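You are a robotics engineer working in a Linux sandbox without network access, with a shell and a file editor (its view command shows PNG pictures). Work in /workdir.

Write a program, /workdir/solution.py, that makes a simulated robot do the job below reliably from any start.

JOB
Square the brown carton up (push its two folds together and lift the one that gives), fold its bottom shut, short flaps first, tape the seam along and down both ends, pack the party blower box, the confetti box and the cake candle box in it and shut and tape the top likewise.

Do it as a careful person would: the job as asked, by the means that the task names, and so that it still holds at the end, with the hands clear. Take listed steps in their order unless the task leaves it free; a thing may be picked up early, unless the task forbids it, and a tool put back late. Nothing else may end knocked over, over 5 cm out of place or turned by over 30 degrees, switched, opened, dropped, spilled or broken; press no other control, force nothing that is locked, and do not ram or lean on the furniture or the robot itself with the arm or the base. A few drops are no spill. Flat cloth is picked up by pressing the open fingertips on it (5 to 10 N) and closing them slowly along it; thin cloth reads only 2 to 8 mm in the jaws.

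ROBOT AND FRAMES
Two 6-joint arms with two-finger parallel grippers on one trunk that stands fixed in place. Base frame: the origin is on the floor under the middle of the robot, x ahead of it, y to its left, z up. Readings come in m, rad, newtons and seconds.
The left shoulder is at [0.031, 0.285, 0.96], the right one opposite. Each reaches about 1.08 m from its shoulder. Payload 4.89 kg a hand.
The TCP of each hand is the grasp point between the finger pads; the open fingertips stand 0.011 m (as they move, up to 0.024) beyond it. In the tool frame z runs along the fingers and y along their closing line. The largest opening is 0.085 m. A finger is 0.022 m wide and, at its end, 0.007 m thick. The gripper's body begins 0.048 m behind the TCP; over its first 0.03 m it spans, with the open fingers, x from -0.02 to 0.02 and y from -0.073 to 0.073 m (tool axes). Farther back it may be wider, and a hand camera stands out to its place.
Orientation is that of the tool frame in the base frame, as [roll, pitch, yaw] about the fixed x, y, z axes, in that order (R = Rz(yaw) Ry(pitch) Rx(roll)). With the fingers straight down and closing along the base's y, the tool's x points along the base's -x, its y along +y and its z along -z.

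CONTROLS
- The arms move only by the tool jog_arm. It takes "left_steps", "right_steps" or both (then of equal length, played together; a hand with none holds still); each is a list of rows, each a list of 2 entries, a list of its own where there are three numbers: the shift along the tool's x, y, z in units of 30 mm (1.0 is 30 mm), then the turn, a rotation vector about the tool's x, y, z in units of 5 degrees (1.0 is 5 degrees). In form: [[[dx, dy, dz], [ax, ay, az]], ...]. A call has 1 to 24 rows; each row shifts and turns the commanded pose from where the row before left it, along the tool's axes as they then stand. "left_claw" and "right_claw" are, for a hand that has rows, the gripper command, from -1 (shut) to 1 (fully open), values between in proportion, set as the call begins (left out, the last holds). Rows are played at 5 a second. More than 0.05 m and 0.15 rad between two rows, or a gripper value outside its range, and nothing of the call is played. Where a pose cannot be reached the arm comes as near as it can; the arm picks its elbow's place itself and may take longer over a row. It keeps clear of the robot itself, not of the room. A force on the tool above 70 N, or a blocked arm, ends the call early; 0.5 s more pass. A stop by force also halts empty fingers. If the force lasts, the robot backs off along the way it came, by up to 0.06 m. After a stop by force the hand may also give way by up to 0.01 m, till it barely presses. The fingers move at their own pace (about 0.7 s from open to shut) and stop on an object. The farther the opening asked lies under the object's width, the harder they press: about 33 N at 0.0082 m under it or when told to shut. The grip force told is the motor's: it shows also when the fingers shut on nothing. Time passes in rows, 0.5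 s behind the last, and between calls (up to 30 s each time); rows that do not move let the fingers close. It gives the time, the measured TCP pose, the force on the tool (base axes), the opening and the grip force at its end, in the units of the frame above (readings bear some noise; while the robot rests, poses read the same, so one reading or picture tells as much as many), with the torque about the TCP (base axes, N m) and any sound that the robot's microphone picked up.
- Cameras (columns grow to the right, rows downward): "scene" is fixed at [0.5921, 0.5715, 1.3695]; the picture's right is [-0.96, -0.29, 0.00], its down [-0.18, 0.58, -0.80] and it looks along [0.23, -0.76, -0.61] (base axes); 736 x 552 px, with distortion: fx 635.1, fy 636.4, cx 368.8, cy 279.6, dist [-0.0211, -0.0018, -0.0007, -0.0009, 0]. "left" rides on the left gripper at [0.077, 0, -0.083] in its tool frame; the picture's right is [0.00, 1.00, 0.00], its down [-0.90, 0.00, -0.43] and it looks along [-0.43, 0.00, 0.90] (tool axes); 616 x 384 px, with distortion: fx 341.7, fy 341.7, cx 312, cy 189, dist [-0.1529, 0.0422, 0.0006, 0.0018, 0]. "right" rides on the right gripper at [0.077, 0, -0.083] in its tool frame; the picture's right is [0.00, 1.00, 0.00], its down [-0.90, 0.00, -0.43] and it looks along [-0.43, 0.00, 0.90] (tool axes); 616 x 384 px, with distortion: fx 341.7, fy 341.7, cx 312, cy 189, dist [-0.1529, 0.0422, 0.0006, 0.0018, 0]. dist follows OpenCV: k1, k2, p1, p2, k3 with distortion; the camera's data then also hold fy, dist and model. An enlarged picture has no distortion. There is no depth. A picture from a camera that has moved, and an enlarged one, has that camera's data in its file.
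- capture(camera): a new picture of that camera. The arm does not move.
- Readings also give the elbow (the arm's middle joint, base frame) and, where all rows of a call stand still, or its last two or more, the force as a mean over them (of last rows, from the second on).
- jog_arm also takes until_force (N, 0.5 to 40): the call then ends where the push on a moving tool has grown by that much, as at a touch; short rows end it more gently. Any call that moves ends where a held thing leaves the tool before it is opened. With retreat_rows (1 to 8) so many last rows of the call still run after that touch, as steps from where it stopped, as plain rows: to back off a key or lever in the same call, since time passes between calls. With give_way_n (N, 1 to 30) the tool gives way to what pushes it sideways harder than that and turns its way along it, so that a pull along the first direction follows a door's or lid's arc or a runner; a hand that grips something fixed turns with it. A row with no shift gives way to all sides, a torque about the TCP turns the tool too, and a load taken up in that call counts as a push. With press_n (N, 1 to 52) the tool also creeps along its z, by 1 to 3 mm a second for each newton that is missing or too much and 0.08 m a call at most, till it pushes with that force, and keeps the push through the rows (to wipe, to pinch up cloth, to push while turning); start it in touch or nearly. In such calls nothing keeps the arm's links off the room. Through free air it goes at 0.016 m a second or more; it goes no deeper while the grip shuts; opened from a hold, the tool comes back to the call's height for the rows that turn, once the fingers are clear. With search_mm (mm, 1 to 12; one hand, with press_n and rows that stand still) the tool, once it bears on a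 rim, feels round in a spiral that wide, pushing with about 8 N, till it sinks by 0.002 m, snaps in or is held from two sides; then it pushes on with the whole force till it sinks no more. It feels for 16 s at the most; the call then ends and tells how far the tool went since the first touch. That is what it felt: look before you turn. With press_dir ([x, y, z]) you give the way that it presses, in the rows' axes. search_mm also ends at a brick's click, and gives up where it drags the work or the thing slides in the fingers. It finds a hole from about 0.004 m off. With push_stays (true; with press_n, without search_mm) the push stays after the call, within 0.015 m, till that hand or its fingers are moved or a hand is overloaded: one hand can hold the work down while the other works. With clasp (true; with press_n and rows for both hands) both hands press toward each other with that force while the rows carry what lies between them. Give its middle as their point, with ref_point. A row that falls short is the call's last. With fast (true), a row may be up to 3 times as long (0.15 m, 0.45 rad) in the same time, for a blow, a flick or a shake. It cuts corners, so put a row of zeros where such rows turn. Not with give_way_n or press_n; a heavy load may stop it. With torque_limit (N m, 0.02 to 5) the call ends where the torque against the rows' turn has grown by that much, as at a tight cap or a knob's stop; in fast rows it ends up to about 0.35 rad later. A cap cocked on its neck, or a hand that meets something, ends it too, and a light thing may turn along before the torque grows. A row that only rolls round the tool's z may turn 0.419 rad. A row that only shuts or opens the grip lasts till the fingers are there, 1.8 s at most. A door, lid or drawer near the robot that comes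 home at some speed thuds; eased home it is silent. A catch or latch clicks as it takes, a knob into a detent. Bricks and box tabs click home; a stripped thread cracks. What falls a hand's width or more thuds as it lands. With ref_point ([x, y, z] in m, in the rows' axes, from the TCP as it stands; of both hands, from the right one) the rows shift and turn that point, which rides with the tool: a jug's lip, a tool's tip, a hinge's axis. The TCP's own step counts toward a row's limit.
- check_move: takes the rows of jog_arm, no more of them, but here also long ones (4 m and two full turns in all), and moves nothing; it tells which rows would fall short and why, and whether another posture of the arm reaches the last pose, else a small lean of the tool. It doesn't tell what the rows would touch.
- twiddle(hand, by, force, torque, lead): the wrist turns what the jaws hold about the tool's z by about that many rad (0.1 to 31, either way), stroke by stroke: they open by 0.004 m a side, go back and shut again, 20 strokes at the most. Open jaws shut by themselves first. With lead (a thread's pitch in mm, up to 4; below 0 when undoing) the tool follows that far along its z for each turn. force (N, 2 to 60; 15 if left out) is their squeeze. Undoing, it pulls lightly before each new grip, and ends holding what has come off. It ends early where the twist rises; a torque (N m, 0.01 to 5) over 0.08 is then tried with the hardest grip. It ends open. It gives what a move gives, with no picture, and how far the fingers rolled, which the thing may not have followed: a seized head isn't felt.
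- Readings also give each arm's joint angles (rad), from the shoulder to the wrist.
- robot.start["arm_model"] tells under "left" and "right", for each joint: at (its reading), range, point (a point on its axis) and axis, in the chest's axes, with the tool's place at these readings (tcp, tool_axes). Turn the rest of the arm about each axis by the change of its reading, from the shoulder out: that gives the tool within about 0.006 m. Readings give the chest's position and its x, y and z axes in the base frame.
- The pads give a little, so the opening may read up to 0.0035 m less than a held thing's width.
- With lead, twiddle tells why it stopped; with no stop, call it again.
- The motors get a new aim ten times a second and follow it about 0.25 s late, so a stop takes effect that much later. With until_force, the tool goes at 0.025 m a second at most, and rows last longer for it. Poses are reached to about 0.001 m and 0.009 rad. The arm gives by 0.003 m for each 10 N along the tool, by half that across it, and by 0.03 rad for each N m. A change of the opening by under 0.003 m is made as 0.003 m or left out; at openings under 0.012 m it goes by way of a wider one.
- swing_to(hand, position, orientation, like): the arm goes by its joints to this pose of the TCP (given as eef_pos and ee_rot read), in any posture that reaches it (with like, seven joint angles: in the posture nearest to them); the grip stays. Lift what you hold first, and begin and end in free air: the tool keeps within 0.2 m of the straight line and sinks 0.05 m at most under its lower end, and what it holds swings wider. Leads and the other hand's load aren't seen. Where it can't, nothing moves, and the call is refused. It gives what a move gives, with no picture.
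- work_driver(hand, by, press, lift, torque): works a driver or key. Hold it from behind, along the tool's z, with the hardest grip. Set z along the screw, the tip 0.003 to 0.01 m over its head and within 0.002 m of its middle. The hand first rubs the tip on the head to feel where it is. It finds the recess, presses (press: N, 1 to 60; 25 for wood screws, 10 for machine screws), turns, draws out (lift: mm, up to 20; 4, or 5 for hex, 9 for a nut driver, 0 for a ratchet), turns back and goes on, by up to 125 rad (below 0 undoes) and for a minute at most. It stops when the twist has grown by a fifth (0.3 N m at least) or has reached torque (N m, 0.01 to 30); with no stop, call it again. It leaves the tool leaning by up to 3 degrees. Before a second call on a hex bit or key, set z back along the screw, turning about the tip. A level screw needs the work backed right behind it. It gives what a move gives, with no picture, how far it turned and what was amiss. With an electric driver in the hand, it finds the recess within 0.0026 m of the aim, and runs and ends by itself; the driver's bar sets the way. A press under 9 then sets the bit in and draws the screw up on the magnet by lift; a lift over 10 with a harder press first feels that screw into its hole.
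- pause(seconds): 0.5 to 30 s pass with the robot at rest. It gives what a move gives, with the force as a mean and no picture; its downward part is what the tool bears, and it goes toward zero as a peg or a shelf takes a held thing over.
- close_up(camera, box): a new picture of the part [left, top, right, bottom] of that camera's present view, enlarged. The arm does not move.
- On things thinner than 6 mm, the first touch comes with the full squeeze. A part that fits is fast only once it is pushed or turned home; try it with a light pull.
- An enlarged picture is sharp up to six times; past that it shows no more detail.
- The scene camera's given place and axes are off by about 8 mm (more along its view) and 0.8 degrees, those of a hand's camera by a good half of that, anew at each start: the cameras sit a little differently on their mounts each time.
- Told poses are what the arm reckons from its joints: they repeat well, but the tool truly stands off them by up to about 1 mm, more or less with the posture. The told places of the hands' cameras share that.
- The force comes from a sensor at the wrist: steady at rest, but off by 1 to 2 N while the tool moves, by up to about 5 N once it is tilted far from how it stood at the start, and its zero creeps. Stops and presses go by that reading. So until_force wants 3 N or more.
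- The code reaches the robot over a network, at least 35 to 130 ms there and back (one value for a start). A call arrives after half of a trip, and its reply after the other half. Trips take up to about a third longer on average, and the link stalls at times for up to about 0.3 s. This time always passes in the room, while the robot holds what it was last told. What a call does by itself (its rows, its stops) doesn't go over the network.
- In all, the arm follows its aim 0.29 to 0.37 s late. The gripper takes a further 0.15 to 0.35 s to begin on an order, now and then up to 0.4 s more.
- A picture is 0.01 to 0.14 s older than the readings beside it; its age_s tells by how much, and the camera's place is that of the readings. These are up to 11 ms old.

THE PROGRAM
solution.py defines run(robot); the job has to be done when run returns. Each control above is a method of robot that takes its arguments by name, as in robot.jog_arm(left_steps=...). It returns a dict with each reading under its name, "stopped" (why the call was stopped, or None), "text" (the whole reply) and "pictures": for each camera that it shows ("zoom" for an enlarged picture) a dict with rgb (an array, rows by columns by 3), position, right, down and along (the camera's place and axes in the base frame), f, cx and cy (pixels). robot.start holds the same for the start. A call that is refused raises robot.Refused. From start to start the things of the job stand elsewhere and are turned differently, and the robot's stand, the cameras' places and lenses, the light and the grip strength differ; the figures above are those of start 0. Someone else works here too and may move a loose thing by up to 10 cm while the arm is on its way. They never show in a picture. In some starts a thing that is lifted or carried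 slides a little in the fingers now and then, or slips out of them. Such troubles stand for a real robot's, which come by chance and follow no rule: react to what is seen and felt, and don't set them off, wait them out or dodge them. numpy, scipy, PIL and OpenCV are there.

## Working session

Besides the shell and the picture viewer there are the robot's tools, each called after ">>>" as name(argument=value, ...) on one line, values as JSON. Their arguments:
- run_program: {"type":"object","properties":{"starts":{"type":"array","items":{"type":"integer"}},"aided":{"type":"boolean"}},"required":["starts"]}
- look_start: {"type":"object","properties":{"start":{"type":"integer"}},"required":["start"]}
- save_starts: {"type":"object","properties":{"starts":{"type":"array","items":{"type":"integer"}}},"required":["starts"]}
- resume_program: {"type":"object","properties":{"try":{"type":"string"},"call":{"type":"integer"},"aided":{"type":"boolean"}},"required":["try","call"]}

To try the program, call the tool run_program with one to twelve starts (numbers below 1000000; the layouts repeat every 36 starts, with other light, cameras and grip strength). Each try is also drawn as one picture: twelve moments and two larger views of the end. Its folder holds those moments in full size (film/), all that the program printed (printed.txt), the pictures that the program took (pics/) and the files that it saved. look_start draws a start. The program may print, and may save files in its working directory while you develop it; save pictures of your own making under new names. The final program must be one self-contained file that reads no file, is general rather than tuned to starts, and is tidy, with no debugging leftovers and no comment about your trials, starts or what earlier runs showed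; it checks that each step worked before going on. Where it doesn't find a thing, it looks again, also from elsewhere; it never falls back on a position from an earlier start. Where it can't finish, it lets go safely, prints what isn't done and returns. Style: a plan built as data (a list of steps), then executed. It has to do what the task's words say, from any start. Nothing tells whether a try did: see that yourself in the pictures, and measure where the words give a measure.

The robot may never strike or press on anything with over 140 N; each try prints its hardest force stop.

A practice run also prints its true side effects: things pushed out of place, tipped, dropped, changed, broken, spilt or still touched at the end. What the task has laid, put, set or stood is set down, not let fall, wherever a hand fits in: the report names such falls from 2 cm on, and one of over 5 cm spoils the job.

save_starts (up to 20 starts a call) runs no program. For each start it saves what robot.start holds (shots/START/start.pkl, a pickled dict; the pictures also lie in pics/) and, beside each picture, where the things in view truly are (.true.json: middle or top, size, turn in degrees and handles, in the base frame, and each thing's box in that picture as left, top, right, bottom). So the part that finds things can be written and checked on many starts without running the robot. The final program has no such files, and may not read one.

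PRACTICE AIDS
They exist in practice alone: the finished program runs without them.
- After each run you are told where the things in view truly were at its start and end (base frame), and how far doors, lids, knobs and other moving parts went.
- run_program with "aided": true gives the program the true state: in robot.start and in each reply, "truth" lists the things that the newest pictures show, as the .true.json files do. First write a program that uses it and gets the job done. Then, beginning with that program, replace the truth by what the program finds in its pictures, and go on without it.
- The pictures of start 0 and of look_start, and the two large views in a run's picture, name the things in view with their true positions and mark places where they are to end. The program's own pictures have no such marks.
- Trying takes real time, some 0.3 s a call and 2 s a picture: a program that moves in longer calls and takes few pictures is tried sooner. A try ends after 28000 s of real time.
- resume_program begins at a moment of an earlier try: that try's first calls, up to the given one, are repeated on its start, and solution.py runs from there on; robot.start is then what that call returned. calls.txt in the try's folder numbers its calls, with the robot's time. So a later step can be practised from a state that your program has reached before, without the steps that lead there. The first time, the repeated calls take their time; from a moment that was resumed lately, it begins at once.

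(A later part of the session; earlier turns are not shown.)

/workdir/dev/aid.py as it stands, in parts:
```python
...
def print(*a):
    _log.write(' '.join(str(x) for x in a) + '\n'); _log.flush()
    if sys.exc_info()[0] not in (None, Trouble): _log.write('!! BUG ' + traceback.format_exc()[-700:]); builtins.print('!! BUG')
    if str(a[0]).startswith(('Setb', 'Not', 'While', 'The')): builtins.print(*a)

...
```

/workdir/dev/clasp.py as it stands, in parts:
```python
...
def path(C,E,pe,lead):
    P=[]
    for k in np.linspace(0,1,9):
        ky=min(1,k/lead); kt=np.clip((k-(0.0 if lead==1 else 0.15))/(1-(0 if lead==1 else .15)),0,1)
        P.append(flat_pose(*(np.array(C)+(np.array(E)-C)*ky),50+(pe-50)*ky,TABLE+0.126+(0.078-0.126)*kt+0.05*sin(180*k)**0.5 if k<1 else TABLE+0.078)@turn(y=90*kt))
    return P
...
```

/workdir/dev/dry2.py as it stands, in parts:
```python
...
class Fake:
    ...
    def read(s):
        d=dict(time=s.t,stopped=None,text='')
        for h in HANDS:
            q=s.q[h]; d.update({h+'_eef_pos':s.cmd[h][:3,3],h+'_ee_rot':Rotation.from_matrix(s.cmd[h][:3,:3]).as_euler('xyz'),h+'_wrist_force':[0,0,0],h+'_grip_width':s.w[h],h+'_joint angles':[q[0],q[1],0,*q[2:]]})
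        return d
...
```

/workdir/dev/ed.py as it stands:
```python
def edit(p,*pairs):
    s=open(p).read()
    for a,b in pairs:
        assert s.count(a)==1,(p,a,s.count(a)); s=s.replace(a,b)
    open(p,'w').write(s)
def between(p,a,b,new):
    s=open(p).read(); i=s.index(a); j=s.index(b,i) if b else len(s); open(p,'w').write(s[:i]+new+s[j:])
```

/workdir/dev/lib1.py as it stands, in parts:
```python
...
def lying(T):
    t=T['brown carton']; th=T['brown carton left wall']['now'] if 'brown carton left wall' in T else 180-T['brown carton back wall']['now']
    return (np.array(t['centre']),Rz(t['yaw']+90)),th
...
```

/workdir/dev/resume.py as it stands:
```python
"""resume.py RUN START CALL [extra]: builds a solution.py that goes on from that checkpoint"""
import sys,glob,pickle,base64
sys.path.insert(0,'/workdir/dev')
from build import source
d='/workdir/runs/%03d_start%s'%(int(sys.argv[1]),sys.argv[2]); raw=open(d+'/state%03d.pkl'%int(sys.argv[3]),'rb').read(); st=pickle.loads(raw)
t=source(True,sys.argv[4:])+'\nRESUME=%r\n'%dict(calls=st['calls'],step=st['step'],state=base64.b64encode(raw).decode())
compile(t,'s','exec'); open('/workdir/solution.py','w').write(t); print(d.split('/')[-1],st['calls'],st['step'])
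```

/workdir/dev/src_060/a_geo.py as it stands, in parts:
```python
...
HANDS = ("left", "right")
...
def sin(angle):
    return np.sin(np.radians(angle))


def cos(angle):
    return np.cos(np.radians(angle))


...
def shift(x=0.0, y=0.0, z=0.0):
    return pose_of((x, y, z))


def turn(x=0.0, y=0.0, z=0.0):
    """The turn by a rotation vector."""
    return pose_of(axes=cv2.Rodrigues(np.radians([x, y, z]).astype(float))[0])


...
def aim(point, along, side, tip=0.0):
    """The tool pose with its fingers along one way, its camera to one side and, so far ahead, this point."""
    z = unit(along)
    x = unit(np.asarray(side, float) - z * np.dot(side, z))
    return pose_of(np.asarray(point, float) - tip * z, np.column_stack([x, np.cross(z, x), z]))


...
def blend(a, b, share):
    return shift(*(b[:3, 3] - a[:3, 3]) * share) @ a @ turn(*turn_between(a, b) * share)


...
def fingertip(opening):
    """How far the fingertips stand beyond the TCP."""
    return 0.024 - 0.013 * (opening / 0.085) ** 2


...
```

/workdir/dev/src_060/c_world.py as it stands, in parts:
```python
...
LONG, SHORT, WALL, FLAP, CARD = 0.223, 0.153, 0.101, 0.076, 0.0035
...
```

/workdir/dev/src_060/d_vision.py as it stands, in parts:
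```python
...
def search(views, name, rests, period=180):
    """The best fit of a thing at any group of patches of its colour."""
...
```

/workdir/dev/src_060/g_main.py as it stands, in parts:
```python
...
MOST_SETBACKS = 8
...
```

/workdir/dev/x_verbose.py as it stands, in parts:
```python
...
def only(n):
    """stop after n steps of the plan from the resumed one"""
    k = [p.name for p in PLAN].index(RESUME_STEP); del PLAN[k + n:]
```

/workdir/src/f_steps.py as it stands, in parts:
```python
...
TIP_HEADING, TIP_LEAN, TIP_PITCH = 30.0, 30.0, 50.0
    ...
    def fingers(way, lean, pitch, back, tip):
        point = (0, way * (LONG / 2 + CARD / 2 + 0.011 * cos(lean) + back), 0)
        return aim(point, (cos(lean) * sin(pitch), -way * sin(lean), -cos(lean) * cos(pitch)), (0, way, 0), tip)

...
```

>>> resume_program(try="060_start1044", call=335, aided=true)

```text
start 1044: the program ran to its end; ended at 1108 s after 166 calls; force stops 0; side effects: none; picture: runs/062_start1044/film.png
truly, at the start (base frame, m): brown carton middle [0.791, -0.22, 0.742], turned -100.0 degrees; party blower box middle [0.815, 0.094, 0.768], turned -176.0 degrees; brown carton inside top [0.747, -0.212, 0.818], turned -100.0 degrees; confetti box middle [0.825, 0.0, 0.767], turned -172.0 degrees; cake candle box middle [0.805, 0.189, 0.763], turned -176.0 degrees; brown carton back bottom flap middle [0.677, -0.351, 0.751], turned to 0.0 degrees (shut 90.0, open 0.0); brown carton front bottom flap middle [0.704, -0.204, 0.742], turned to 0.0 degrees (shut 90.0, open 0.0); brown carton left bottom flap middle [0.714, -0.17, 0.748], turned to 0.0 degrees (shut 90.0, open 0.0); order board middle [0.815, 0.094, 0.745], turned -174.0 degrees; brown carton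 back wall middle [0.764, -0.367, 0.751], turned to 178.0 degrees (shut 90.0, open 0.0); brown carton left wall middle [0.797, -0.185, 0.748], turned to 2.0 degrees (shut 90.0, open 0.0); brown carton back top flap middle [0.852, -0.383, 0.751], turned to 0.0 degrees (shut 90.0, open 0.0)
truly, at the end (base frame, m): brown carton middle [0.783, -0.144, 0.792], turned -40.0 degrees; party blower box middle [0.815, 0.094, 0.768], turned -176.0 degrees; brown carton inside top [0.734, -0.202, 0.748], turned -40.0 degrees; confetti box middle [0.825, 0.0, 0.767], turned -172.0 degrees; cake candle box middle [0.805, 0.189, 0.763], turned -176.0 degrees; brown carton back top flap middle [0.666, -0.272, 0.875], turned to -32.0 degrees (shut 90.0, open 0.0); brown carton left top flap middle [0.647, -0.128, 0.877], turned to 1.1 degrees (shut 90.0, open 0.0); brown carton right top flap middle [0.816, -0.272, 0.877], turned to 1.4 degrees (shut 90.0, open 0.0); brown carton front top flap middle [0.796, -0.129, 0.876], turned to -31.7 degrees (shut 90.0, open 0.0); brown carton back wall middle [0.679, -0.257, 0.792], turned to 87.7 degrees (shut 90.0, open 0.0); brown carton left wall middle [0.646, -0.128, 0.792], turned to 92.3 degrees (shut 90.0, open 0.0); brown carton right wall middle [0.816, -0.273, 0.792], turned to 92.3 degrees (shut 90.0, open 0.0); brown carton back bottom flap middle [0.704, -0.228, 0.742], turned to 90.1 degrees (shut 90.0, open 0.0); brown carton left bottom flap middle [0.674, -0.154, 0.746], turned to 89.8 degrees (shut 90.0, open 0.0); brown carton right bottom flap middle [0.788, -0.247, 0.746], turned to 89.8 degrees (shut 90.0, open 0.0); brown carton front bottom flap middle [0.759, -0.173, 0.742], turned to 90.1 degrees (shut 90.0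, open 0.0)
truly, parts that move: brown carton back bottom flap turns from 90 (shut) to 0 (open) degrees: 0 at the start, 0 to 90.3 on the way, 90.1 at the end; brown carton front bottom flap turns from 90 (shut) to 0 (open) degrees: 0 at the start, 0 to 90.3 on the way, 90.1 at the end; brown carton left bottom flap turns from 90 (shut) to 0 (open) degrees: 0 at the start, 0 to 90 on the way, 89.8 at the end; brown carton back wall turns from 90 (shut) to 0 (open) degrees: 178 at the start, 87.6 to 178 on the way, 87.7 at the end; brown carton left wall turns from 90 (shut) to 0 (open) degrees: 2 at the start, 2 to 92.4 on the way, 92.3 at the end; brown carton back top flap turns from 90 (shut) to 0 (open) degrees: 0 at the start, -65 to 10.7 on the way, -32 at the end; brown carton left top flap turns from 90 (shut) to 0 (open) degrees: -0.9 at the start, -0.9 to 1.5 on the way, 1.1 at the end; brown carton right bottom flap turns from 90 (shut) to 0 (open) degrees: 92.9 at the start, 89.8 to 92.9 on the way, 89.8 at the end
Setback while trying to tip the carton on its side: the carton has not tipped over.
Setback while trying to tip the carton on its side: the carton has not tipped over.
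The carton is packed and taped.
```

```bash
cd /workdir; grep -v "0.0853  $\|low match" runs/062_start1044/log.txt | cut -c1-150 | sed 's/_p2:1947//' | tail -n +18
```

```text
  carton (0.7161 -0.2184) h28.8 c92 f85 83 86 88  shares 0.87 moved [-0.  0.] err [-0. -1. -0. -0. -5. -7. -4. -4.]
  survey edge 0.630 gun [-0.4 -6.8  0.  -1.8]  party [ 1.1 -0.5  0.5  0.5]  confe [ 1.2 -1.1  0.  -1.1]  cake  [-0.9  1.6  0.  -1. ] 
# tip the carton on its side t=871 call 375
    ~ 376  l [-0.  -1.5  2.4] [ 2.  3. -1.] 0.0504  
    ~ 377  r [0.2 2.2 1.2] [2. 3. 0.] 0.0000  
    ~ 378  r [1.6 2.  1.1] [-3.  2.  0.] 0.0000  
    ~ 379  l [-0.1 -1.2  2.4] [ 2.  3. -1.] 0.0504 r [1.5 2.3 0.8] [-3.  3. -0.] 0.0000  
    ~ 380  l [-0.3 -1.   2.4] [ 2.  3. -1.] 0.0504 r [1.  2.3 0.6] [-2.  3.  0.] 0.0000  
    ~ 381  l [0.2 4.1 2.9] [ 2.  4. -2.] 0.0504 r [ 0.5 -2.8  0.9] [-2.  4.  0.] 0.0000  
    ~ 382  l [0.1 7.7 3.1] [ 1.  4. -3.] 0.0507 r [ 0.2 -6.4  1. ] [-2.  5. -0.] 0.0000  
    ~ 383  l [-0.8 10.6  6.4] [1. 1. 1.] 0.0528 r [ 0.6 -6.4  6.4] [-0.  5.  0.] 0.0000  
    ~ 384  l [-0.5  1.8  1.4] [ 0.  0. -0.] 0.0499 r [-0.2  1.1  2.5] [0. 4. 0.] 0.0000 stopped in row 3 (left hand): the he 
    ~ 385  l [-0.8 11.8  1.9] [-1.  1.  2.] 0.0507 r [ 1.5 -7.1  6.1] [0. 5. 0.] 0.0000  
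    ~ 386  l [-3.   9.7  5.7] [2. 2. 2.] 0.0512 r [-1.1 -9.3  7.1] [-0.  4. -0.] 0.0000  
    ~ 387  l [ 0.3 -0.4  0.3] [0. 1. 0.] 0.0497 r [-0.   2.1  1.7] [0. 4. 0.] 0.0000 stopped in row 3 (left hand): the he 
    ~ 388  l [ 0.1 -0.6  0. ] [0. 0. 0.] 0.0497 r [0.5 2.4 1.6] [-1.  4.  0.] 0.0000  
    ~ 389  l [-0.3 -0.3  0. ] [ 0. -0.  0.] 0.0497 r [-0.1  2.6  1.8] [0. 4. 0.] 0.0000  
    ~ 390  l [-0.1 -0.3  0.2] [-0. -0.  0.] 0.0497  
  carton (0.7224 -0.2314) h26.6 c92 f85 83 87 88  shares 0.60 0.83 moved [-22.  -2.] err [-0. -2. -0. -0. -5. -7. -3. -4.]
Setback while trying to tip the carton on its side: the carton has not tipped over.
    ~ 396  l [ 0.3 -0.1 -0.3] [0. 0. 0.] 0.0497  
  carton (0.7220 -0.2309) h26.6 c92 f85 83 87 88  shares 0.82 moved [-0.  1.] err [-0. -1. -0. -0. -5. -7. -3. -4.]
  survey edge 0.630 gun [-0.5 -6.9  0.  -1.8]  party [ 0.1 -0.9  0.5 -0.2]  confe [ 1.  -0.6  0.   0.2]  cake  [ 0.1  1.7  0.  -1. ] 
# tip the carton on its side t=970 call 415
    ~ 416  l [-0.  -1.2  2.6] [ 2.  3. -1.] 0.0504  
    ~ 417  r [-0.   1.9  1.3] [2. 2. 0.] 0.0000  
    ~ 418  r [1.1 2.6 1.2] [-3.  3.  0.] 0.0000  
    ~ 419  l [ 0.1 -1.3  2. ] [ 2.  3. -1.] 0.0504 r [1.3 2.5 1.1] [-3.  3.  0.] 0.0000  
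    ~ 420  l [ 0.1 -0.8  2.1] [ 2.  3. -1.] 0.0504 r [1.2 1.9 0.5] [-2.  2.  0.] 0.0000  
    ~ 421  l [0.6 2.1 2.4] [ 2.  4. -2.] 0.0504 r [ 0.8 -1.4  0.9] [-3.  3.  0.] 0.0000  
    ~ 422  l [0.5 7.1 3. ] [ 1.  5. -3.] 0.0507 r [ 0.3 -6.5  0.5] [-2.  4. -0.] 0.0000  
    ~ 423  l [0.5 7.6 1.1] [-0.  1. -1.] 0.0499 r [ 0.1 -6.5  1.8] [-1.  5.  0.] 0.0000  
    ~ 424  l [0.4 7.9 0.2] [ 1.  1. -1.] 0.0499 r [-0.1 -5.8  1.5] [-0.  5.  0.] 0.0000  
    ~ 425  l [0.7 7.7 3.2] [ 1.  0. -0.] 0.0504 r [ 1.2 -6.5  2. ] [-1.  6.  0.] 0.0000  
    ~ 426  l [ 0.3 -0.5  0.4] [0. 1. 0.] 0.0497 r [-0.2  2.5  1.7] [0. 4. 0.] 0.0000  
    ~ 427  l [ 0.5 -0.7 -0.4] [1. 1. 0.] 0.0497 r [0.2 2.2 0.9] [-1.  3.  0.] 0.0000  
    ~ 428  l [ 0.5 -0.4 -0.1] [-0.  1.  0.] 0.0497  
  carton (0.7478 -0.2311) h28.6 c88 f-1 2 2 1 L shares 0.84 0.56 moved [ 7. -4.] err [ 0. -2. -0.  0. -2.  0.  2. -0.]
# stand it on its bottom t=1026 call 433
    ~ 434  r [ 2.   2.7 -2.5] [1. 3. 0.] 0.0551  
    ~ 435  r [ 1.6  2.5 -2. ] [1. 3. 0.] 0.0551  
    ~ 436  r [2.9 1.4 9.2] [9. 3. 2.] 0.0099  
   take the flap 0.0099 20.9 [1.9 2.6 9.2]
    ~ 437  r [-0.5  1.2 -0.8] [ 1.  1. -0.] 0.0036  
    ~ 438  r [-0.8  0.1 -0.7] [2. 0. 0.] 0.0036  
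    ~ 439  r [-0.7  0.7  1.1] [ 1.  1. -0.] 0.0036 stopped in row 11 (right hand): the  
    ~ 440  r [-0.5  1.2  0.9] [-0.  1. -0.] 0.0499  
    ~ 441  r [-1.   0.3  0.4] [1. 0. 0.] 0.0499  
    ~ 444  r [-0.   0.6  0.6] [ 0.  0. -0.] 0.0848  
  carton (0.7313 -0.2020) h49.9 c87 f2 1 1 2  shares 0.85 0.55 moved [-1. -2.] err [-2. -3. -0. -0.  1. -0.  1.  1.]
# spread the long flaps t=1061 call 445
    ~ 446  r [-1.2 -0.1  0. ] [-2.  1. -0.] 0.0549  
    ~ 447  r [-1.8  0.2 -0.1] [-2.  0. -0.] 0.0549  
    ~ 448  r [-1.1  0.   0.1] [-3.  1. -0.] 0.0036  
   take the flap 0.0036 19.0 [-0.7 -0.8  0.1]
    ~ 450  l [ 0.  -0.5  0.4] [ 1. -0. -0.] 0.0000  
    ~ 451  l [ 0.1 -0.4  0.1] [ 0. -0. -0.] 0.0000  
    ~ 452  l [-4.8  0.1  3.2] [-0. -1. -0.] 0.0000 r [ 6.6  0.9 -0.1] [ 3. -2.  0.] 0.0036  
    ~ 453  l [-0.  -0.1  0.3] [-0. -0. -0.] 0.0000 r [1.1 0.7 0.4] [ 0.  1. -0.] 0.0036  
    ~ 454  l [-0.5 -0.5  0. ] [ 0.  0. -0.] 0.0000  
    ~ 455  r [0.7 0.2 0. ] [ 2.  1. -0.] 0.0504  
    ~ 456  r [ 0.9 -0.  -0.6] [ 1.  1. -0.] 0.0504  
    ~ 457  l [ 0.2 -0.7  0.1] [-0.  1.  0.] 0.0000  
  carton (0.7326 -0.2030) h49.8 c88 f-32 1 -27 2  shares 0.71 moved [ 0. -2.] err [-1. -3.  0. -0. -0. -0.  4.  1.]
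The carton is packed and taped.
```

```bash
cd /workdir && cat > /tmp/p.py <<'E'
import glob,re,numpy as np
for d in sorted(glob.glob('runs/059_*')+glob.glob('runs/060_*')+glob.glob('runs/062*')):
    L=open(d+'/log.txt').read().split('\n')
    for i,l in enumerate(L):
        if l.startswith('  carton'): last=l
        if l.startswith('# tip the'):
            rows=[]
            for m in L[i+1:i+25]:
                if '~' not in m: break
                f=re.findall(r'\[([^\]]*)\]',m)
                if len(f)==4: rows.append((np.array(f[0].split(),float),np.array(f[1].split(),float),re.search(r'\] (0\.\d{4})',m)[1],'push' in m))
            res=next(m for m in L[i+1:] if m.startswith('  carton'))
            print(d[-4:],re.search(r'c\d+',last)[0] if 'last' in dir() else '',re.search(r'err \[[^\]]*',last)[0][5:22],'|',' '.join('%s%.0f:%d%s'%('P'*p,f[1],t[2],'(%s)'%o[3:] if float(o)>.0511 else '') for f,t,o,p in rows[:-2]),'|',re.search(r'h\S+',res)[0],re.search(r'moved \[[^\]]*\]',res)[0])
E
python3 /tmp/p.py
```

```text
1012 c87  0. -0. -0. -0. - | 1:0 P1:0 P10:2 9:1 7:0 7:0 | h30.2 moved [ 0. -1.]
1015 c88  0.  1. -0. -0. - | 2:0 P1:0 P3:0 P12:1 11:1 12:1 11:1 | h30.8 moved [-0. -2.]
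1017 c87 -0.  0.  0. -0. - | 0:0 P0:0 P6:2 P10:3 9:2 8:2 10:2(512) -0:0 | h31.0 moved [ 0. -2.]
1021 c87 -2. -1. -0. -0. - | 0:0 P-0:0 P5:1 P11:1 11:3 11:3 12:3 | h29.9 moved [-1. -3.]
1032 c89  2. -2. -0. -0. - | 2:-1 P1:-1 P5:0 P10:-1 10:0 10:0 10:0 | h30.4 moved [ 2. -3.]
1037 c88 -1.  2. -0. -0. - | 0:0 P-0:0 P4:1 P9:1 8:1 7:1 8:2 | h30.2 moved [-1. -1.]
1038 c89  0.  1. -0. -0. - | 2:0 P2:0 P5:0 P12:0 10:2 10:1 10:2 | h30.1 moved [ 1. -0.]
1039 c87 -1. -1. -0. -0. - | -2:0 P-2:0 P2:1 P9:2 8:1 9:1 9:2 | h30.8 moved [-0. -3.]
1040 c89 -2. -1. -0. -0. - | -3:0 P-3:0 P0:0 P7:1 9:2 10:2 8:0 | h30.3 moved [-1. -3.]
1041 c87 -1.  1.  0. -0. - | 0:0 P-0:-1 P3:0 P10:2 10:2 11:3 10:3 | h30.5 moved [-1. -2.]
1042 c87 -0.  0. -0. -0. - | 1:-1 P1:-1 P5:0 P12:1 9:2 8:2 10:2 | h30.0 moved [ 0. -1.]
1061 c89 -2. -0. -0. -0. - | 2:0 P2:0 P7:0 P11:0 8:1 7:2 6:0 | h29.7 moved [-1. -3.]
1043 c89  0. -0. -1.  0. - | -1:0 P-1:0 P2:0 P9:0 8:0 10:1 7:0 | h30.0 moved [ 1. -3.]
1044 c92 -2. -2. -0. -0. - | -1:-1 P-0:-1 P3:-2 P9:-3 8:1(528) 1:0(512) 10:1(528) 2:0(512) 10:2(536) -0:0 | h30.0 moved [0. 0.]
1046 c88  1.  1. -0.  0. - | 2:0 P2:0 P8:2 P10:2 8:3 7:3 8:2 | h30.6 moved [0. 0.]
1049 c88  1.  1.  0.  0. - | 2:1 P3:1 P8:2 P10:3 P13:3 9:3 8:3 7:2 | h30.1 moved [3. 0.]
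1052 c88 -0. -0.  0. -0. - | -2:0 P-2:0 P2:1 P7:2 9:2 9:1 8:1 | h31.1 moved [ 2. -2.]
1055 c87 -1. -0. -0. -0. - | 0:0 P1:0 P5:1 P11:2 9:3 9:2 7:2(513) | h30.2 moved [-1. -2.]
1058 c88 -0.  2. -0. -0. - | 3:0 P3:0 P5:1 P12:0 6:2 6:2 6:1 | h30.1 moved [-1. -0.]
1063 c89 -2. -1. -0. -0. - | 1:0 P1:0 P5:1 P10:0 8:1 9:2 11:2 | h30.0 moved [-2. -4.]
1068 c87  0.  1. -0. -0. - | 0:1 P-0:1 P7:2 P8:3 7:2 6:2 7:2 | h30.6 moved [ 0. -2.]
1071 c88 -0. -0.  0. -0. - | 1:0 P1:1 P5:2 P12:2 8:2 9:3 9:2 | h30.2 moved [ 1. -2.]
1044 c92 -2. -2. -0.  0.   | -1:-1 0:-1 6:-2 8:-3 7:1(528) 5:1(525) 6:1 | h28.7 moved [-29.  -2.]
1044 c92 -0. -1. -0. -0. - | -1:-1 -1:-1 4:-2 8:-3 11:1(528) 2:0 12:2 10:2(512) -0:0 | h26.6 moved [-22.  -2.]
1044 c92 -0. -1. -0. -0. - | -1:-1 -1:-1 2:-2 7:-3 8:-1 8:-1 8:0 | h28.6 moved [ 7. -4.]
```

```bash
cd /workdir && python3 - <<'E'
import sys; sys.path.insert(0,'dev')
from ed import *
between('src/f_steps.py','    def fingers(way, lean, pitch, back, tip):','    for hand, width in zip(HANDS, (opening, 0)):','''    def fingers(way, lean, pitch, back, tip):
        wall = shift(y=way * (LONG / 2 + CARD / 2)) @ turn(z=carton.corner - 89)
        pointing = (cos(lean) * sin(pitch), -way * sin(lean), -cos(lean) * cos(pitch))
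        return wall @ aim((0, way * (0.011 * cos(lean) + back), 0), pointing, (0, way, 0), tip)

    def clasp(share, back=0.0, height=0.0):
        """The left hand's two fingertips turn the carton; the right hand's shut ones are its pivot."""
        level = blend(carton.frame, lying.frame, share) @ shift(z=carton.middle + (lying.middle - carton.middle) * share + height)
        return {"left": level @ turn(y=90 * share) @ fingers(1, TIP_LEAN, TIP_PITCH, back, fingertip(opening) - 0.004),
                "right": level @ turn(y=30 * share) @ fingers(-1, 22, 30, back, fingertip(0) - 0.004)}
''')
E
cat > /tmp/x.py <<'E'

RESUME_STEP="tip the carton on its side"; only(1); MOST_SETBACKS=0
E
python3 dev/resume.py 60 1044 335 dev/x_verbose.py /tmp/x.py
```

```text
060_start1044 335 tip the carton on its side
```

>>> resume_program(try="060_start1044", call=335, aided=true)

```text
start 1044: the program ran to its end; ended at 827 s after 20 calls; force stops 0; side effects: none; picture: runs/063_start1044/film.png
truly, at the start (base frame, m): brown carton middle [0.791, -0.22, 0.742], turned -100.0 degrees; party blower box middle [0.815, 0.094, 0.768], turned -176.0 degrees; brown carton inside top [0.747, -0.212, 0.818], turned -100.0 degrees; confetti box middle [0.825, 0.0, 0.767], turned -172.0 degrees; cake candle box middle [0.805, 0.189, 0.763], turned -176.0 degrees; brown carton back bottom flap middle [0.677, -0.351, 0.751], turned to 0.0 degrees (shut 90.0, open 0.0); brown carton front bottom flap middle [0.704, -0.204, 0.742], turned to 0.0 degrees (shut 90.0, open 0.0); brown carton left bottom flap middle [0.714, -0.17, 0.748], turned to 0.0 degrees (shut 90.0, open 0.0); order board middle [0.815, 0.094, 0.745], turned -174.0 degrees; brown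 carton back wall middle [0.764, -0.367, 0.751], turned to 178.0 degrees (shut 90.0, open 0.0); brown carton left wall middle [0.797, -0.185, 0.748], turned to 2.0 degrees (shut 90.0, open 0.0); brown carton back top flap middle [0.852, -0.383, 0.751], turned to 0.0 degrees (shut 90.0, open 0.0)
truly, at the end (base frame, m): brown carton middle [0.742, -0.205, 0.895], turned -60.0 degrees; party blower box middle [0.815, 0.094, 0.768], turned -176.0 degrees; brown carton inside top [0.781, -0.182, 0.819], turned -60.0 degrees; confetti box middle [0.825, 0.0, 0.767], turned -172.0 degrees; cake candle box middle [0.805, 0.189, 0.763], turned -176.0 degrees; brown carton front top flap middle [0.665, -0.249, 0.895], turned to 0.1 degrees (shut 90.0, open 0.0); brown carton right top flap middle [0.723, -0.341, 0.819], turned to 0.7 degrees (shut 90.0, open 0.0); brown carton right wall middle [0.796, -0.299, 0.818], turned to 92.4 degrees (shut 90.0, open 0.0); brown carton front bottom flap middle [0.786, -0.179, 0.857], turned to 90.3 degrees (shut 90.0, open 0.0); brown carton left top flap middle [0.61, -0.147, 0.819], turned to -0.9 degrees (shut 90.0, open 0.0); brown carton back top flap middle [0.662, -0.243, 0.743], turned to 1.3 degrees (shut 90.0, open 0.0); brown carton left wall middle [0.684, -0.105, 0.819], turned to 92.4 degrees (shut 90.0, open 0.0); brown carton left bottom flap middle [0.744, -0.115, 0.817], turned to 90.0 degrees (shut 90.0, open 0.0); brown carton back bottom flap middle [0.782, -0.174, 0.78], turned to 90.3 degrees (shut 90.0, open 0.0)
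truly, parts that move: brown carton back bottom flap turns from 90 (shut) to 0 (open) degrees: 0 at the start, 0 to 90.3 on the way, 90.3 at the end; brown carton front bottom flap turns from 90 (shut) to 0 (open) degrees: 0 at the start, 0 to 90.3 on the way, 90.3 at the end; brown carton left bottom flap turns from 90 (shut) to 0 (open) degrees: 0 at the start, 0 to 90 on the way, 90 at the end; brown carton back wall turns from 90 (shut) to 0 (open) degrees: 178 at the start, 87.6 to 178 on the way, 87.6 at the end; brown carton left wall turns from 90 (shut) to 0 (open) degrees: 2 at the start, 2 to 92.4 on the way, 92.4 at the end; brown carton back top flap turns from 90 (shut) to 0 (open) degrees: 0 at the start, 0 to 1.7 on the way, 1.3 at the end; brown carton left top flap turns from 90 (shut) to 0 (open) degrees: -0.9 at the start, -0.9 to -0.9 on the way, -0.9 at the end; brown carton right bottom flap turns from 90 (shut) to 0 (open) degrees: 92.9 at the start, 91.7 to 92.9 on the way, 91.7 at the end
The carton is packed and taped.
```

```bash
cd /workdir; grep -v "0.0853  $\|low match" runs/063_start1044/log.txt | cut -c1-150; cat src/d_vision.py
```

```text
# tip the carton on its side t=782 call 336
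    ~ 337 travel:384 l [-0.5 -1.1  2.8] [ 2.  4. -0.] 0.0504  
    ~ 339 travel:384 r [2.3 2.5 1.4] [-4.  4.  0.] 0.0000  
    ~ 340 travel:384 r [2.3 2.4 1. ] [-4.  3. -0.] 0.0000  
    ~ 341 approach:289 l [-0.3 -0.8  2.5] [ 2.  3. -1.] 0.0504 r [2.4 2.3 1.7] [-4.  3.  0.] 0.0000  
    ~ 342 push:325 l [-0.7 -0.5  2.8] [ 2.  3. -0.] 0.0504 r [2.8 2.4 1.3] [-4.  3.  0.] 0.0000  
    ~ 343 push:325 l [-0.5  5.8  3.6] [ 2.  4. -0.] 0.0504 r [ 3.1 -3.4  1.7] [-5.  5.  0.] 0.0000  
    ~ 344 push:325 l [-0.4  9.7  3.5] [2. 4. 0.] 0.0507 r [ 2.6 -7.1  1.6] [-4.  6.  0.] 0.0000  
    ~ 345 tip_over:1546 l [ 2.3  8.4 -0.1] [1. 1. 2.] 0.0507 r [-1.1 -6.5  1.1] [-1.  6.  0.] 0.0000  
    ~ 346 tip_over:1546 l [3.  8.  0.5] [1. 2. 3.] 0.0507 r [-1.9 -6.5  0.5] [-0.  6.  0.] 0.0000  
    ~ 347 tip_over:1547 l [4.2 7.9 4.5] [2. 1. 1.] 0.0512 r [-2.6 -7.6  0.9] [-0.  6.  0.] 0.0000  
    ~ 348 tip_over:1548 l [-0.2 -0.5 -0.1] [0. 0. 0.] 0.0504 r [1.4 2.3 1.5] [-0.  4.  0.] 0.0000  
    ~ 349 tip_over:1549 l [-0.1 -0.3 -0.1] [1. 0. 0.] 0.0504 r [1.3 2.2 1. ] [-0.  4.  0.] 0.0000  
    ~ 350 travel:384 l [ 0.5 -0.1 -0.1] [0. 1. 0.] 0.0504  
  carton (0.7415 -0.2038) h29.9 c88 f-1 -1 1 0 L shares 0.86 0.55 moved [ 1. -2.] err [-0. -2. -0. -0. -2.  0.  1. -0.]
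The carton is packed and taped.


# ---------------------------------------------------------------- seeing

CORNERS = np.array(list(product((-1.0, 1.0), repeat=3)))
TABLE_MIDDLE = CORNERS * (0.15, 0.42, 0) + (0.84, -0.18, TABLE)
# The table's colour as the logarithms of red to green, of blue to green and of green; the things' by hue and strength.
MINT = (-0.19, -0.05, 5.25)
TINTS = {"party blower box": (181, 11, 0.4, 0.55), "confetti box": (-83, 11, 0.4, 0.55), "cake candle box": (35, 10, 0.15, 0.25),
         "tape": (-58, 16, 0.58, 0.72)}


def ramp(value, low, high):
    return np.clip((value - low) / (high - low), 0, 1)


def corners_of(block):
    return apply(block.pose, CORNERS * block.half)


def sample(image, pixels):
    """An image's values at (column, row) places, given as an array of rows by columns by 2."""
    return cv2.remap(image, pixels.astype(np.float32), None, cv2.INTER_LINEAR)


# How far a hand camera sits off its told place (m, degrees), and a matrix that weighs changes of that.
Mount = namedtuple("Mount", "error weight")
TOLD_MOUNT = Mount(np.zeros(6), np.diag(1 / np.array([0.004] * 3 + [0.45] * 3)))


class View:
    """A picture without its distortion. Its colours are told by hue, strength and light.

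    The table is the gauge for them: its colour here is added to the swatches, those of this camera's earlier pictures.
    """

    def __init__(self, picture, swatches):
        self.told = self.pose = pose_of(picture["position"], np.column_stack([picture[axis] for axis in ("right", "down", "along")]))
        lens = np.array([[picture["f"], 0, picture["cx"]], [0, picture.get("fy", picture["f"]), picture["cy"]], [0, 0, 1]])
        self.focal, self.centre = 0.92 * picture["f"], lens[:2, 2]
        wider = np.array([[self.focal, 0, self.centre[0]], [0, self.focal, self.centre[1]], [0, 0, 1]])
        layers = np.dstack([picture["rgb"], np.ones(picture["rgb"].shape[:2])]).astype(np.float32)
        layers = cv2.undistort(layers, lens, np.array(picture.get("dist", np.zeros(5)), float), None, wider)
        self.rgb = cv2.GaussianBlur(layers[..., :3], (0, 0), 0.7)
        red, green, blue = np.log(self.rgb + 4).transpose(2, 0, 1)
        u, v = red - green, blue - green
        mint = (u + v < -0.13) & (u > -0.42) & (np.abs(v) < 0.22) & (green > 4.2) & (self.cover([TABLE_MIDDLE]) > 0)
        if mint.mean() > 0.02:
            swatches.append((np.median(u[mint]), np.median(v[mint]), np.percentile(green[mint], 75)))
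        gauge = np.median(swatches or [MINT], axis=0)
        u, v = u - gauge[0] + MINT[0], v - gauge[1] + MINT[1]
        self.hue, self.strength, self.light = np.degrees(np.arctan2(v, u)), np.hypot(u, v), green - gauge[2]
        black = ramp(self.light, -1.0, -1.3) * ramp(self.strength, 0.25, 0.15)
        self.telling = np.float32(cv2.erode(np.float32(layers[..., 3] > 0.99), np.ones((5, 5))) * (1 - black))
        self.screen = 0

    def remounted(self, error):
        """The same picture for a camera that sits off its told place by that much."""
        view = copy(self)
        view.pose = self.told @ shift(*error[:3]) @ turn(*error[3:])
        return view

    def screened(self, blocks):
        """The same picture, in which nothing speaks against a thing where these blocks may hide it."""
        view = copy(self)
        view.screen = self.cover([corners_of(block) for block in blocks])
        return view

    def pixels(self, points):
        local = apply(inverse(self.pose), points)
        return local[..., :2] / np.maximum(local[..., 2:], 0.01) * self.focal + self.centre

    def on_level(self, pixels, height, frame=np.eye(4)):
        """Where the rays through these pixels meet that height of a frame."""
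        pose = inverse(frame) @ self.pose
        rays = np.insert((np.asarray(pixels) - self.centre) / self.focal, 2, 1, axis=-1) @ pose[:3, :3].T
        return pose[:3, 3] + rays * (height - pose[2, 3]) / np.minimum(rays[..., 2:], -1e-3)

    def cover(self, solids):
        """The mask of the picture that these convex solids, each given by its corners, would fill."""
        mask = np.zeros(self.rgb.shape[:2], np.uint8)
        pixels = np.clip(self.pixels(np.vstack(solids)) * 8, -30000, 30000).astype(np.int32)
        for part in np.split(pixels, np.cumsum([len(solid) for solid in solids])[:-1]):
            cv2.fillConvexPoly(mask, cv2.convexHull(part), 1, shift=3)
        return mask

    def tinted(self, hue, width, weak, strong):
        return ramp(np.abs(wrap(self.hue - hue)), 1.4 * width, width) * ramp(self.strength, weak, strong)

    def colour(self, name):
        """How much each pixel has the colour of that thing, from 0 to 1."""
        if name == "table":
            return self.tinted(-162, 22, 0.08, 0.13) * ramp(self.strength, 0.5, 0.38)
        if name == "board":
            return self.tinted(-62, 18, 0.12, 0.17) * ramp(self.strength, 0.42, 0.34) * ramp(self.light, -0.7, -0.5)
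        if name == "carton":
            return self.tinted(-55, 22, 0.2, 0.3) * (1 - ramp(self.strength, 0.42, 0.33) * ramp(self.light, -0.5, -0.35))
        if name == "gun":
            return np.maximum(self.colour("tape"), self.tinted(-4, 14, 0.3, 0.5))
        return self.tinted(*TINTS[name])

    def evidence(self, name):
        """Maps that are 1 where a pixel speaks for that thing, -1 against it and 0 where it tells nothing; a box's second is for its label."""
        own = self.colour(name)
        if name in BOXES:
            table = self.colour("table") * ramp(self.light, 0.15, 0.05)
            against = np.maximum.reduce([self.colour(other) for other in ("board", "carton", *BOXES) if other != name] + [table])
        else:
            against = np.maximum(self.colour("table"), 0.15) if name == "board" else 1.0
        body = np.float32((own - (1 - own) * against * (1 - self.screen)) * self.telling)
        return [body, -body - np.float32(0.5 * own)] if name in BOXES else [body]


def sought_at(name, place):
    """Whether the thing may lie there: over the table, and a box not on the tape gun's side."""
    return 0.53 < place[0] < 1.15 and (-0.38 if name in BOXES else -0.9) < place[1] < 0.5


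def blobs(views, name, height, most=3):
    """Where the largest patches of a thing's colour lie, taken to be at that height."""
    places = []
    for view in views:
        mask = cv2.morphologyEx(np.uint8(view.colour(name) * view.telling > 0.5), cv2.MORPH_CLOSE, np.ones((9, 9)))
        _, _, stats, centres = cv2.connectedComponentsWithStats(mask)
        largest = [k for k in 1 + np.argsort(-stats[1:, cv2.CC_STAT_AREA])[:most] if stats[k, cv2.CC_STAT_AREA] > 60]
        places += [view.on_level(centres[k], height)[:2] for k in largest]
    return [place for place in places if sought_at(name, place)]


Fit = namedtuple("Fit", "thing score match")
HUB, HANDLE_FRONT = np.array([-0.1035, 0.059, 0.024]), -0.1655
SOLIDS = {"gun": [CORNERS * (0.066, 0.011, 0.018) + (-0.229, 0.033, 0),
                  np.array([HUB + (ROLL * cos(angle), ROLL * sin(angle), z) for angle in range(0, 360, 12) for z in (0, -0.048)])],
          "board": [CORNERS * BOARD / 2]}


def solids_of(name, thing):
    """For each map of a thing's evidence, the convex solids that should cover it."""
    if name == "carton":
        return [[corners_of(plate) for plate in thing.plates()]]
    if name in BOXES:
        body, label = corners_of(box_block(name, thing)), apply(thing, CORNERS * BOXES[name] * (0.42, 0.23, 0.23))
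        return [[body], [label * (1, 1, 0) + UP * body[:, 2].max()]]
    return [[apply(thing, solid) for solid in SOLIDS[name]]]


def fit_shape(views, name, placed, starts, steps, tries=3):
    """Climbs from the best starts to the values for which the thing, as placed(values) has it, covers the most evidence.

    The match is the share of its picture that has its colour, in the second best view or the only one.
    """
    maps = [view.evidence(name) for view in views]

    def tally(values, views=views, maps=maps):
        shape = solids_of(name, placed(values))
        masks = [(image, view.cover(solids)) for view, layers in zip(views, maps) for image, solids in zip(layers, shape)]
        return sum(cv2.mean(image, mask)[0] * cv2.countNonZero(mask) for image, mask in masks)

    def climb(values):
        best, scale = tally(values), 1.0
        while scale > 0.04:
            before = best
            for step in np.vstack([np.diag(steps), -np.diag(steps)]) * scale:
                while (score := tally(values + step)) > best:
                    values, best = values + step, score
            scale *= 0.5 if best == before else 1.0
        matches = [tally(values, [view], [[np.maximum(layers[0], 0)]]) / max(400.0, tally(values, [view], [[view.telling]]))
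                   for view, layers in zip(views, maps)]
        return Fit(placed(values), best, min(sorted(matches)[-2:], default=0.0))
    starts = sorted(np.array(starts, float), key=lambda values: -tally(values))
    return max((climb(values) for values in starts[:tries]), key=lambda fit: fit.score, default=Fit(None, 0.0, 0.0))


def steepness(view, pixels, normals, reach):
    """Along lines through the pixels, in half pixels: their places, and how fast the colour changes there."""
    lines = pixels[:, None] + np.arange(-reach, reach + 0.1, 0.5)[:, None] * normals[:, None]
    return lines, np.linalg.norm(sample(view.rgb, lines + 0.7 * normals[:, None]) - sample(view.rgb, lines - 0.7 * normals[:, None]), axis=2)


def outline_marks(view, plates, reach):
    """Points on the carton's outline as (plate, place in it), with their normals and where the picture has that edge."""
    marks, normals = [], []
    for index, plate in enumerate(plates):
        seen = view.pixels(corners_of(plate))
        hull = cv2.convexHull(np.float32(seen), returnPoints=False).ravel()
        for a, b in zip(hull, np.roll(hull, -1)):
            side = seen[b] - seen[a]
            for share in np.arange(4, np.hypot(*side) - 4, 4) / np.hypot(*side):
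                marks.append((index, *(CORNERS[a] + share * (CORNERS[b] - CORNERS[a])) * plate.half))
                normals.append(unit((side[1], -side[0])))
    marks, normals = np.array(marks), np.array(normals)
    lines, steep = steepness(view, view.pixels(marked_points(plates, marks)), normals, reach)
    brown, beside = np.float32(view.colour("carton")), 2.5 * normals[:, None]
    step = sample(brown, lines - beside) - sample(brown, lines + beside)
    rows, best = np.arange(len(marks)), np.argmax(steep * ramp(step, 0.3, 0.7), axis=1)
    around = np.clip(best[:, None] + np.arange(-2, 3), 0, steep.shape[1] - 1)
    pull = steep[rows[:, None], around] - steep[rows[:, None], around].min(axis=1, keepdims=True) + 1e-6
    edges = np.einsum("nk,nkd->nd", pull / pull.sum(axis=1, keepdims=True), lines[rows[:, None], around])
    outside = lines[:, [steep.shape[1] // 2]] + beside
    bare = sample(view.cover([corners_of(plate) for plate in plates]), outside)[:, 0] == 0
    told = sample(view.telling, outside + beside)[:, 0] > 0.8
    good = bare & told & (step[rows, best] > 0.6)
    return marks[good], normals[good], edges[good], np.sum(bare & told)


def marked_points(plates, marks):
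    poses = np.array([plate.pose for plate in plates])[marks[:, 0].astype(int)]
    return np.einsum("nij,nj->ni", poses[:, :3, :3], marks[:, 1:]) + poses[:, :3, 3]


def fit_outline(views, carton, mount):
    """Fits the carton's outline and with it the camera's mount. Returns both and the share of the outline that shows."""
    first = np.array([carton.x, carton.y, carton.heading, carton.corner, *carton.flaps])
    slack = np.array([0.02, 0.02, 5, 5 if carton.corner > 10 else 0.1, 2, 2, 2, 2])

    def shaped(values):
        return replace(carton, x=values[0], y=values[1], heading=values[2], corner=values[3], flaps=tuple(values[4:8]))

    def misses(values):
        plates = shaped(values).plates()
        return np.concatenate([np.sum((view.remounted(values[8:]).pixels(marked_points(plates, marks)) - edges) * normals, axis=1)
                               for view, (marks, normals, edges, _) in zip(views, found)])

    def residuals(values):
        miss = misses(values)
        soft = np.sign(miss) * np.sqrt(np.log1p((miss / 0.8) ** 2)) * 0.5
        return np.concatenate([soft, (values[:8] - first) / slack, mount.weight @ (values[8:] - mount.error)])
    values = np.concatenate([first, mount.error])
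    for reach in (9, 5, 3):
        found = [outline_marks(view.remounted(values[8:]), shaped(values).plates(), reach) for view in views]
        result = least_squares(residuals, values, x_scale=np.concatenate([slack, [0.004] * 3, [0.45] * 3]), ftol=1e-4)
        values = result.x
    spread = np.linalg.inv(result.jac.T @ result.jac)[8:, 8:]
    share = np.sum(np.abs(misses(values)) < 1.5) / max(100, sum(marks[3] for marks in found))
    return shaped(values), Mount(values[8:], np.linalg.cholesky(np.linalg.inv(spread)).T), share


def hidden(view, points, blocks):
    """Which points lie behind one of the blocks."""
    behind = np.zeros(len(points), bool)
    for block in blocks:
        eye, way = apply(inverse(block.pose), view.pose[:3, 3]), (points - view.pose[:3, 3]) @ block.pose[:3, :3] + 1e-9
        a, b = (-block.half - eye) / way, (block.half - eye) / way
        enter = np.minimum(a, b).max(axis=1)
        behind |= (enter < np.maximum(a, b).min(axis=1)) & (enter < 0.99)
    return behind


def fit_flaps(views, carton):
    """Tries each flap at all folds, for the one where its free edge shows and the card's colour is covered best."""
    maps = [view.evidence("carton")[0] for view in views]

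    def folded(wall, fold):
        return replace(carton, flaps=carton.flaps[:wall] + (fold,) + carton.flaps[wall + 1:])

    def score(wall, fold):
        plates = folded(wall, fold).plates()
        solids, flap = [corners_of(plate) for plate in plates], plates.pop(3 * wall + 1)
        edge = apply(flap.pose, np.linspace((-0.9, 0, 1), (0.9, 0, 1), 24) * flap.half)
        total = -0.04 * abs(fold - carton.flaps[wall])
        for view, image in zip(views, maps):
            pixels = view.pixels(edge)
            normals = np.tile(unit((pixels[-1] - pixels[0])[::-1] * (1, -1)), (len(edge), 1))
            lines, steep = steepness(view, pixels, normals, 2)
            contrast = (steep / (sample(view.rgb, lines).mean(axis=2) + 15)).max(axis=1)
            shown = ~hidden(view, edge, plates) & (sample(view.telling, lines).max(axis=1) > 0.5)
            total += np.sum(np.clip(contrast / 0.15 - 1, -1, 1)[shown]) + np.sum(image * view.cover(solids)) / 60
        return total
    for wall, folds in ((FRONT, range(-60, 92, 3)), (BACK, range(-60, 92, 3)), (LEFT, range(-21, 130, 3)), (RIGHT, range(-21, 130, 3))):
        carton = folded(wall, max([carton.flaps[wall], *map(float, folds)], key=lambda fold: score(wall, fold)))
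    return carton


def find_carton(views, guess, mount, starts):
    """The carton near the guess or one of these (x, y, heading), as fit_outline gives it."""
    def shaped(values):
        return replace(guess, x=values[0], y=values[1], heading=values[2], corner=float(np.clip(values[3], 2, 178)))
    starts = [(guess.x + x, guess.y + y, guess.heading) for x, y in product((0, -0.06, 0.06), repeat=2)] + list(starts)
    carton = fit_shape(views, "carton", shaped, [(*start, guess.corner) for start in starts], (0.012, 0.012, 5, 6), tries=2).thing
    if not carton.lying and min(carton.flaps) < 80:
        carton = fit_flaps(views, carton)
    return fit_outline(views, carton, mount)


def find_table(views):
    """The x of the table's near edge and the y of its left end."""
    xs, ys = np.arange(0.4, 0.8, 0.0025), np.arange(-0.5, 0.4, 0.005)
    grid = np.stack([*np.meshgrid(xs, ys), np.full((len(ys), len(xs)), TABLE)], axis=-1)
    maps = [np.float32((2 * np.maximum(view.colour("table"), view.colour("carton")) - 1) * view.telling) for view in views]
    votes = np.sign(sum(sample(image, view.pixels(grid)) for view, image in zip(views, maps)))
    edge = np.argmin(np.cumsum(votes[ys < 0.2].sum(axis=0)))
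    return xs[edge], ys[np.argmax(np.cumsum(np.percentile(votes[:, edge:edge + 28], 70, axis=1)))]


def find_resting(views, name, rests, places):
    """The best fit of a thing that lies in one of these rests near one of these (x, y, heading)."""
    fits = [fit_shape(views, name, lambda values: flat_pose(*values) @ rest, places, (0.008, 0.008, 6)) for rest in rests]
    return max(fits, key=lambda fit: fit.score)


def all_ways(places, period=180):
    return [(x, y, heading) for x, y in places for heading in range(0, period, 20)]


def search(views, name, rests, period=180):
    """The best fit of a thing at any group of patches of its colour."""
    places, fits = blobs(views, name, TABLE + 0.03), [Fit(None, 0.0, 0.0)]
    while places:
        near = [np.linalg.norm(place - places[0]) < 0.12 for place in places]
        fit = find_resting(views, name, rests, all_ways(compress(places, near), period))
        if sought_at(name, fit.thing[:2, 3]):
            fits.append(fit)
        places = list(compress(places, np.logical_not(near)))
    return max(fits, key=lambda fit: fit.score * min(fit.match, 0.3))


def box_rests(name, floor):
    """A box flat and on its side, at that height over the table."""
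    return [shift(z=floor + BOXES[name][2] / 2), shift(z=floor + BOXES[name][1] / 2) @ turn(x=90)]


# Flat, upside down, on its edge with the roll down and with the roll up.
GUN_RESTS = [shift(z=height) @ turn(y=nod) @ turn(x=roll) @ shift(*-GUN_MIDDLE)
             for height, nod, roll in ((GUN_HEIGHT, 0, 0), (GUN_HEIGHT, 0, 180), (0.0526, -20.7, -90), (0.047, -6.6, 90))]


def box_slide(view, name, tool, in_hand):
    """How far a held box lies along its length from where it was gripped."""
    fit = fit_shape([view], name, lambda values: tool @ in_hand @ shift(values[0], 0, values[1]) @ turn(y=values[2]),
                    [(x, 0, nod) for x, nod in product(np.arange(-0.03, 0.031, 0.01), (0, -8, 8))], (0.003, 0.003, 2))
    return (inverse(tool @ in_hand) @ fit.thing)[0, 3] if fit.match > 0.3 else 0.0


def gun_marks(view, gun):
    """Pixels on the dark ring round the held gun's hub, and on the front of its handle."""
    spokes = view.pixels(apply(gun, [HUB + np.outer(np.linspace(0.024, 0.052, 200), (cos(angle), sin(angle), 0)) for angle in range(90, 271, 10)]))
    light = cv2.GaussianBlur(sample(view.rgb.sum(axis=2), spokes), (41, 1), 5)
    lines = view.pixels(apply(gun, [np.linspace((-0.185, y, 0.018), (-0.145, y, 0.018), 200) for y in (0.03, 0.033, 0.036)]))
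    red = sample(np.float32(view.tinted(-4, 14, 0.3, 0.5)), lines)
    return (spokes[np.arange(len(spokes)), light.argmin(axis=1)], lines[np.arange(len(lines)), np.cumsum(red - 0.5, axis=1).argmax(axis=1)])


def gun_gauge(view, gun, marks):
    """What these marks measure on a gun in that pose: the ring's radii and where the handle ends."""
    ring, front = (view.on_level(pixels, height, gun) for pixels, height in zip(marks, (HUB[2], 0.018)))
    return np.concatenate([np.linalg.norm(ring - HUB, axis=1), front[:, 0]])


def slid_gun(view, tool, in_hand, gauge, slack=(0.006, 0.003, 0.006, 5)):
    """The gun in the tool frame after a slide between the pads, for which it measures that gauge, and how far it misses.

    The pads' sideways give is fitted too, but left out of the result.
    """
    def slid(values):
        return shift(*values[:3]) @ turn(y=values[3]) @ in_hand

    def residuals(values):
        return np.concatenate([(gun_gauge(view, tool @ slid(values), marks) - gauge) / 0.0004, values / slack])
    values = np.zeros(4)
    for _ in range(3):
        marks = gun_marks(view, tool @ slid(values))
        values = least_squares(residuals, values, x_scale=slack, loss="soft_l1").x
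    return slid(values * (1, 0, 1, 1)), 0.0004 * np.median(np.abs(residuals(values)))


def tape_gaps(views, carton):
    """The parts of the seam, and of the walls under its ends, on which none of these views shows tape."""
    top, end = carton.rim + CARD / 2, LONG / 2 + CARD / 2
    parts = {f"stretch {k + 1} of the seam": (np.linspace((0, y - 0.015, top), (0, y + 0.015, top), 9), UP) for k, y in enumerate((-0.08, -0.04, 0, 0.04, 0.08))}
    for name, way in (("the left end", 1), ("the right end", -1)):
        parts[name] = (np.linspace((0, way * end, top - 0.014), (0, way * end, top - 0.034), 9), (0, way, 0))

    def shows(view, line, normal):
        strips = apply(carton.frame, [line + (x, 0, 0) for x in (-0.007, 0.007, -0.052, 0.052)])
        if unit(view.pose[:3, 3] - strips.mean(axis=(0, 1))) @ carton.frame[:3, :3] @ normal < 0.3:
            return False
        strength, light = (np.median(sample(image, view.pixels(strips)), axis=1) for image in (view.strength, view.light))
        return np.all((strength[:2] > strength[2:].min() + 0.2) | (light[:2] > light[2:].max() + 0.25))
    return [name for name, part in parts.items() if not any(shows(view, *part) for view in views)]
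```

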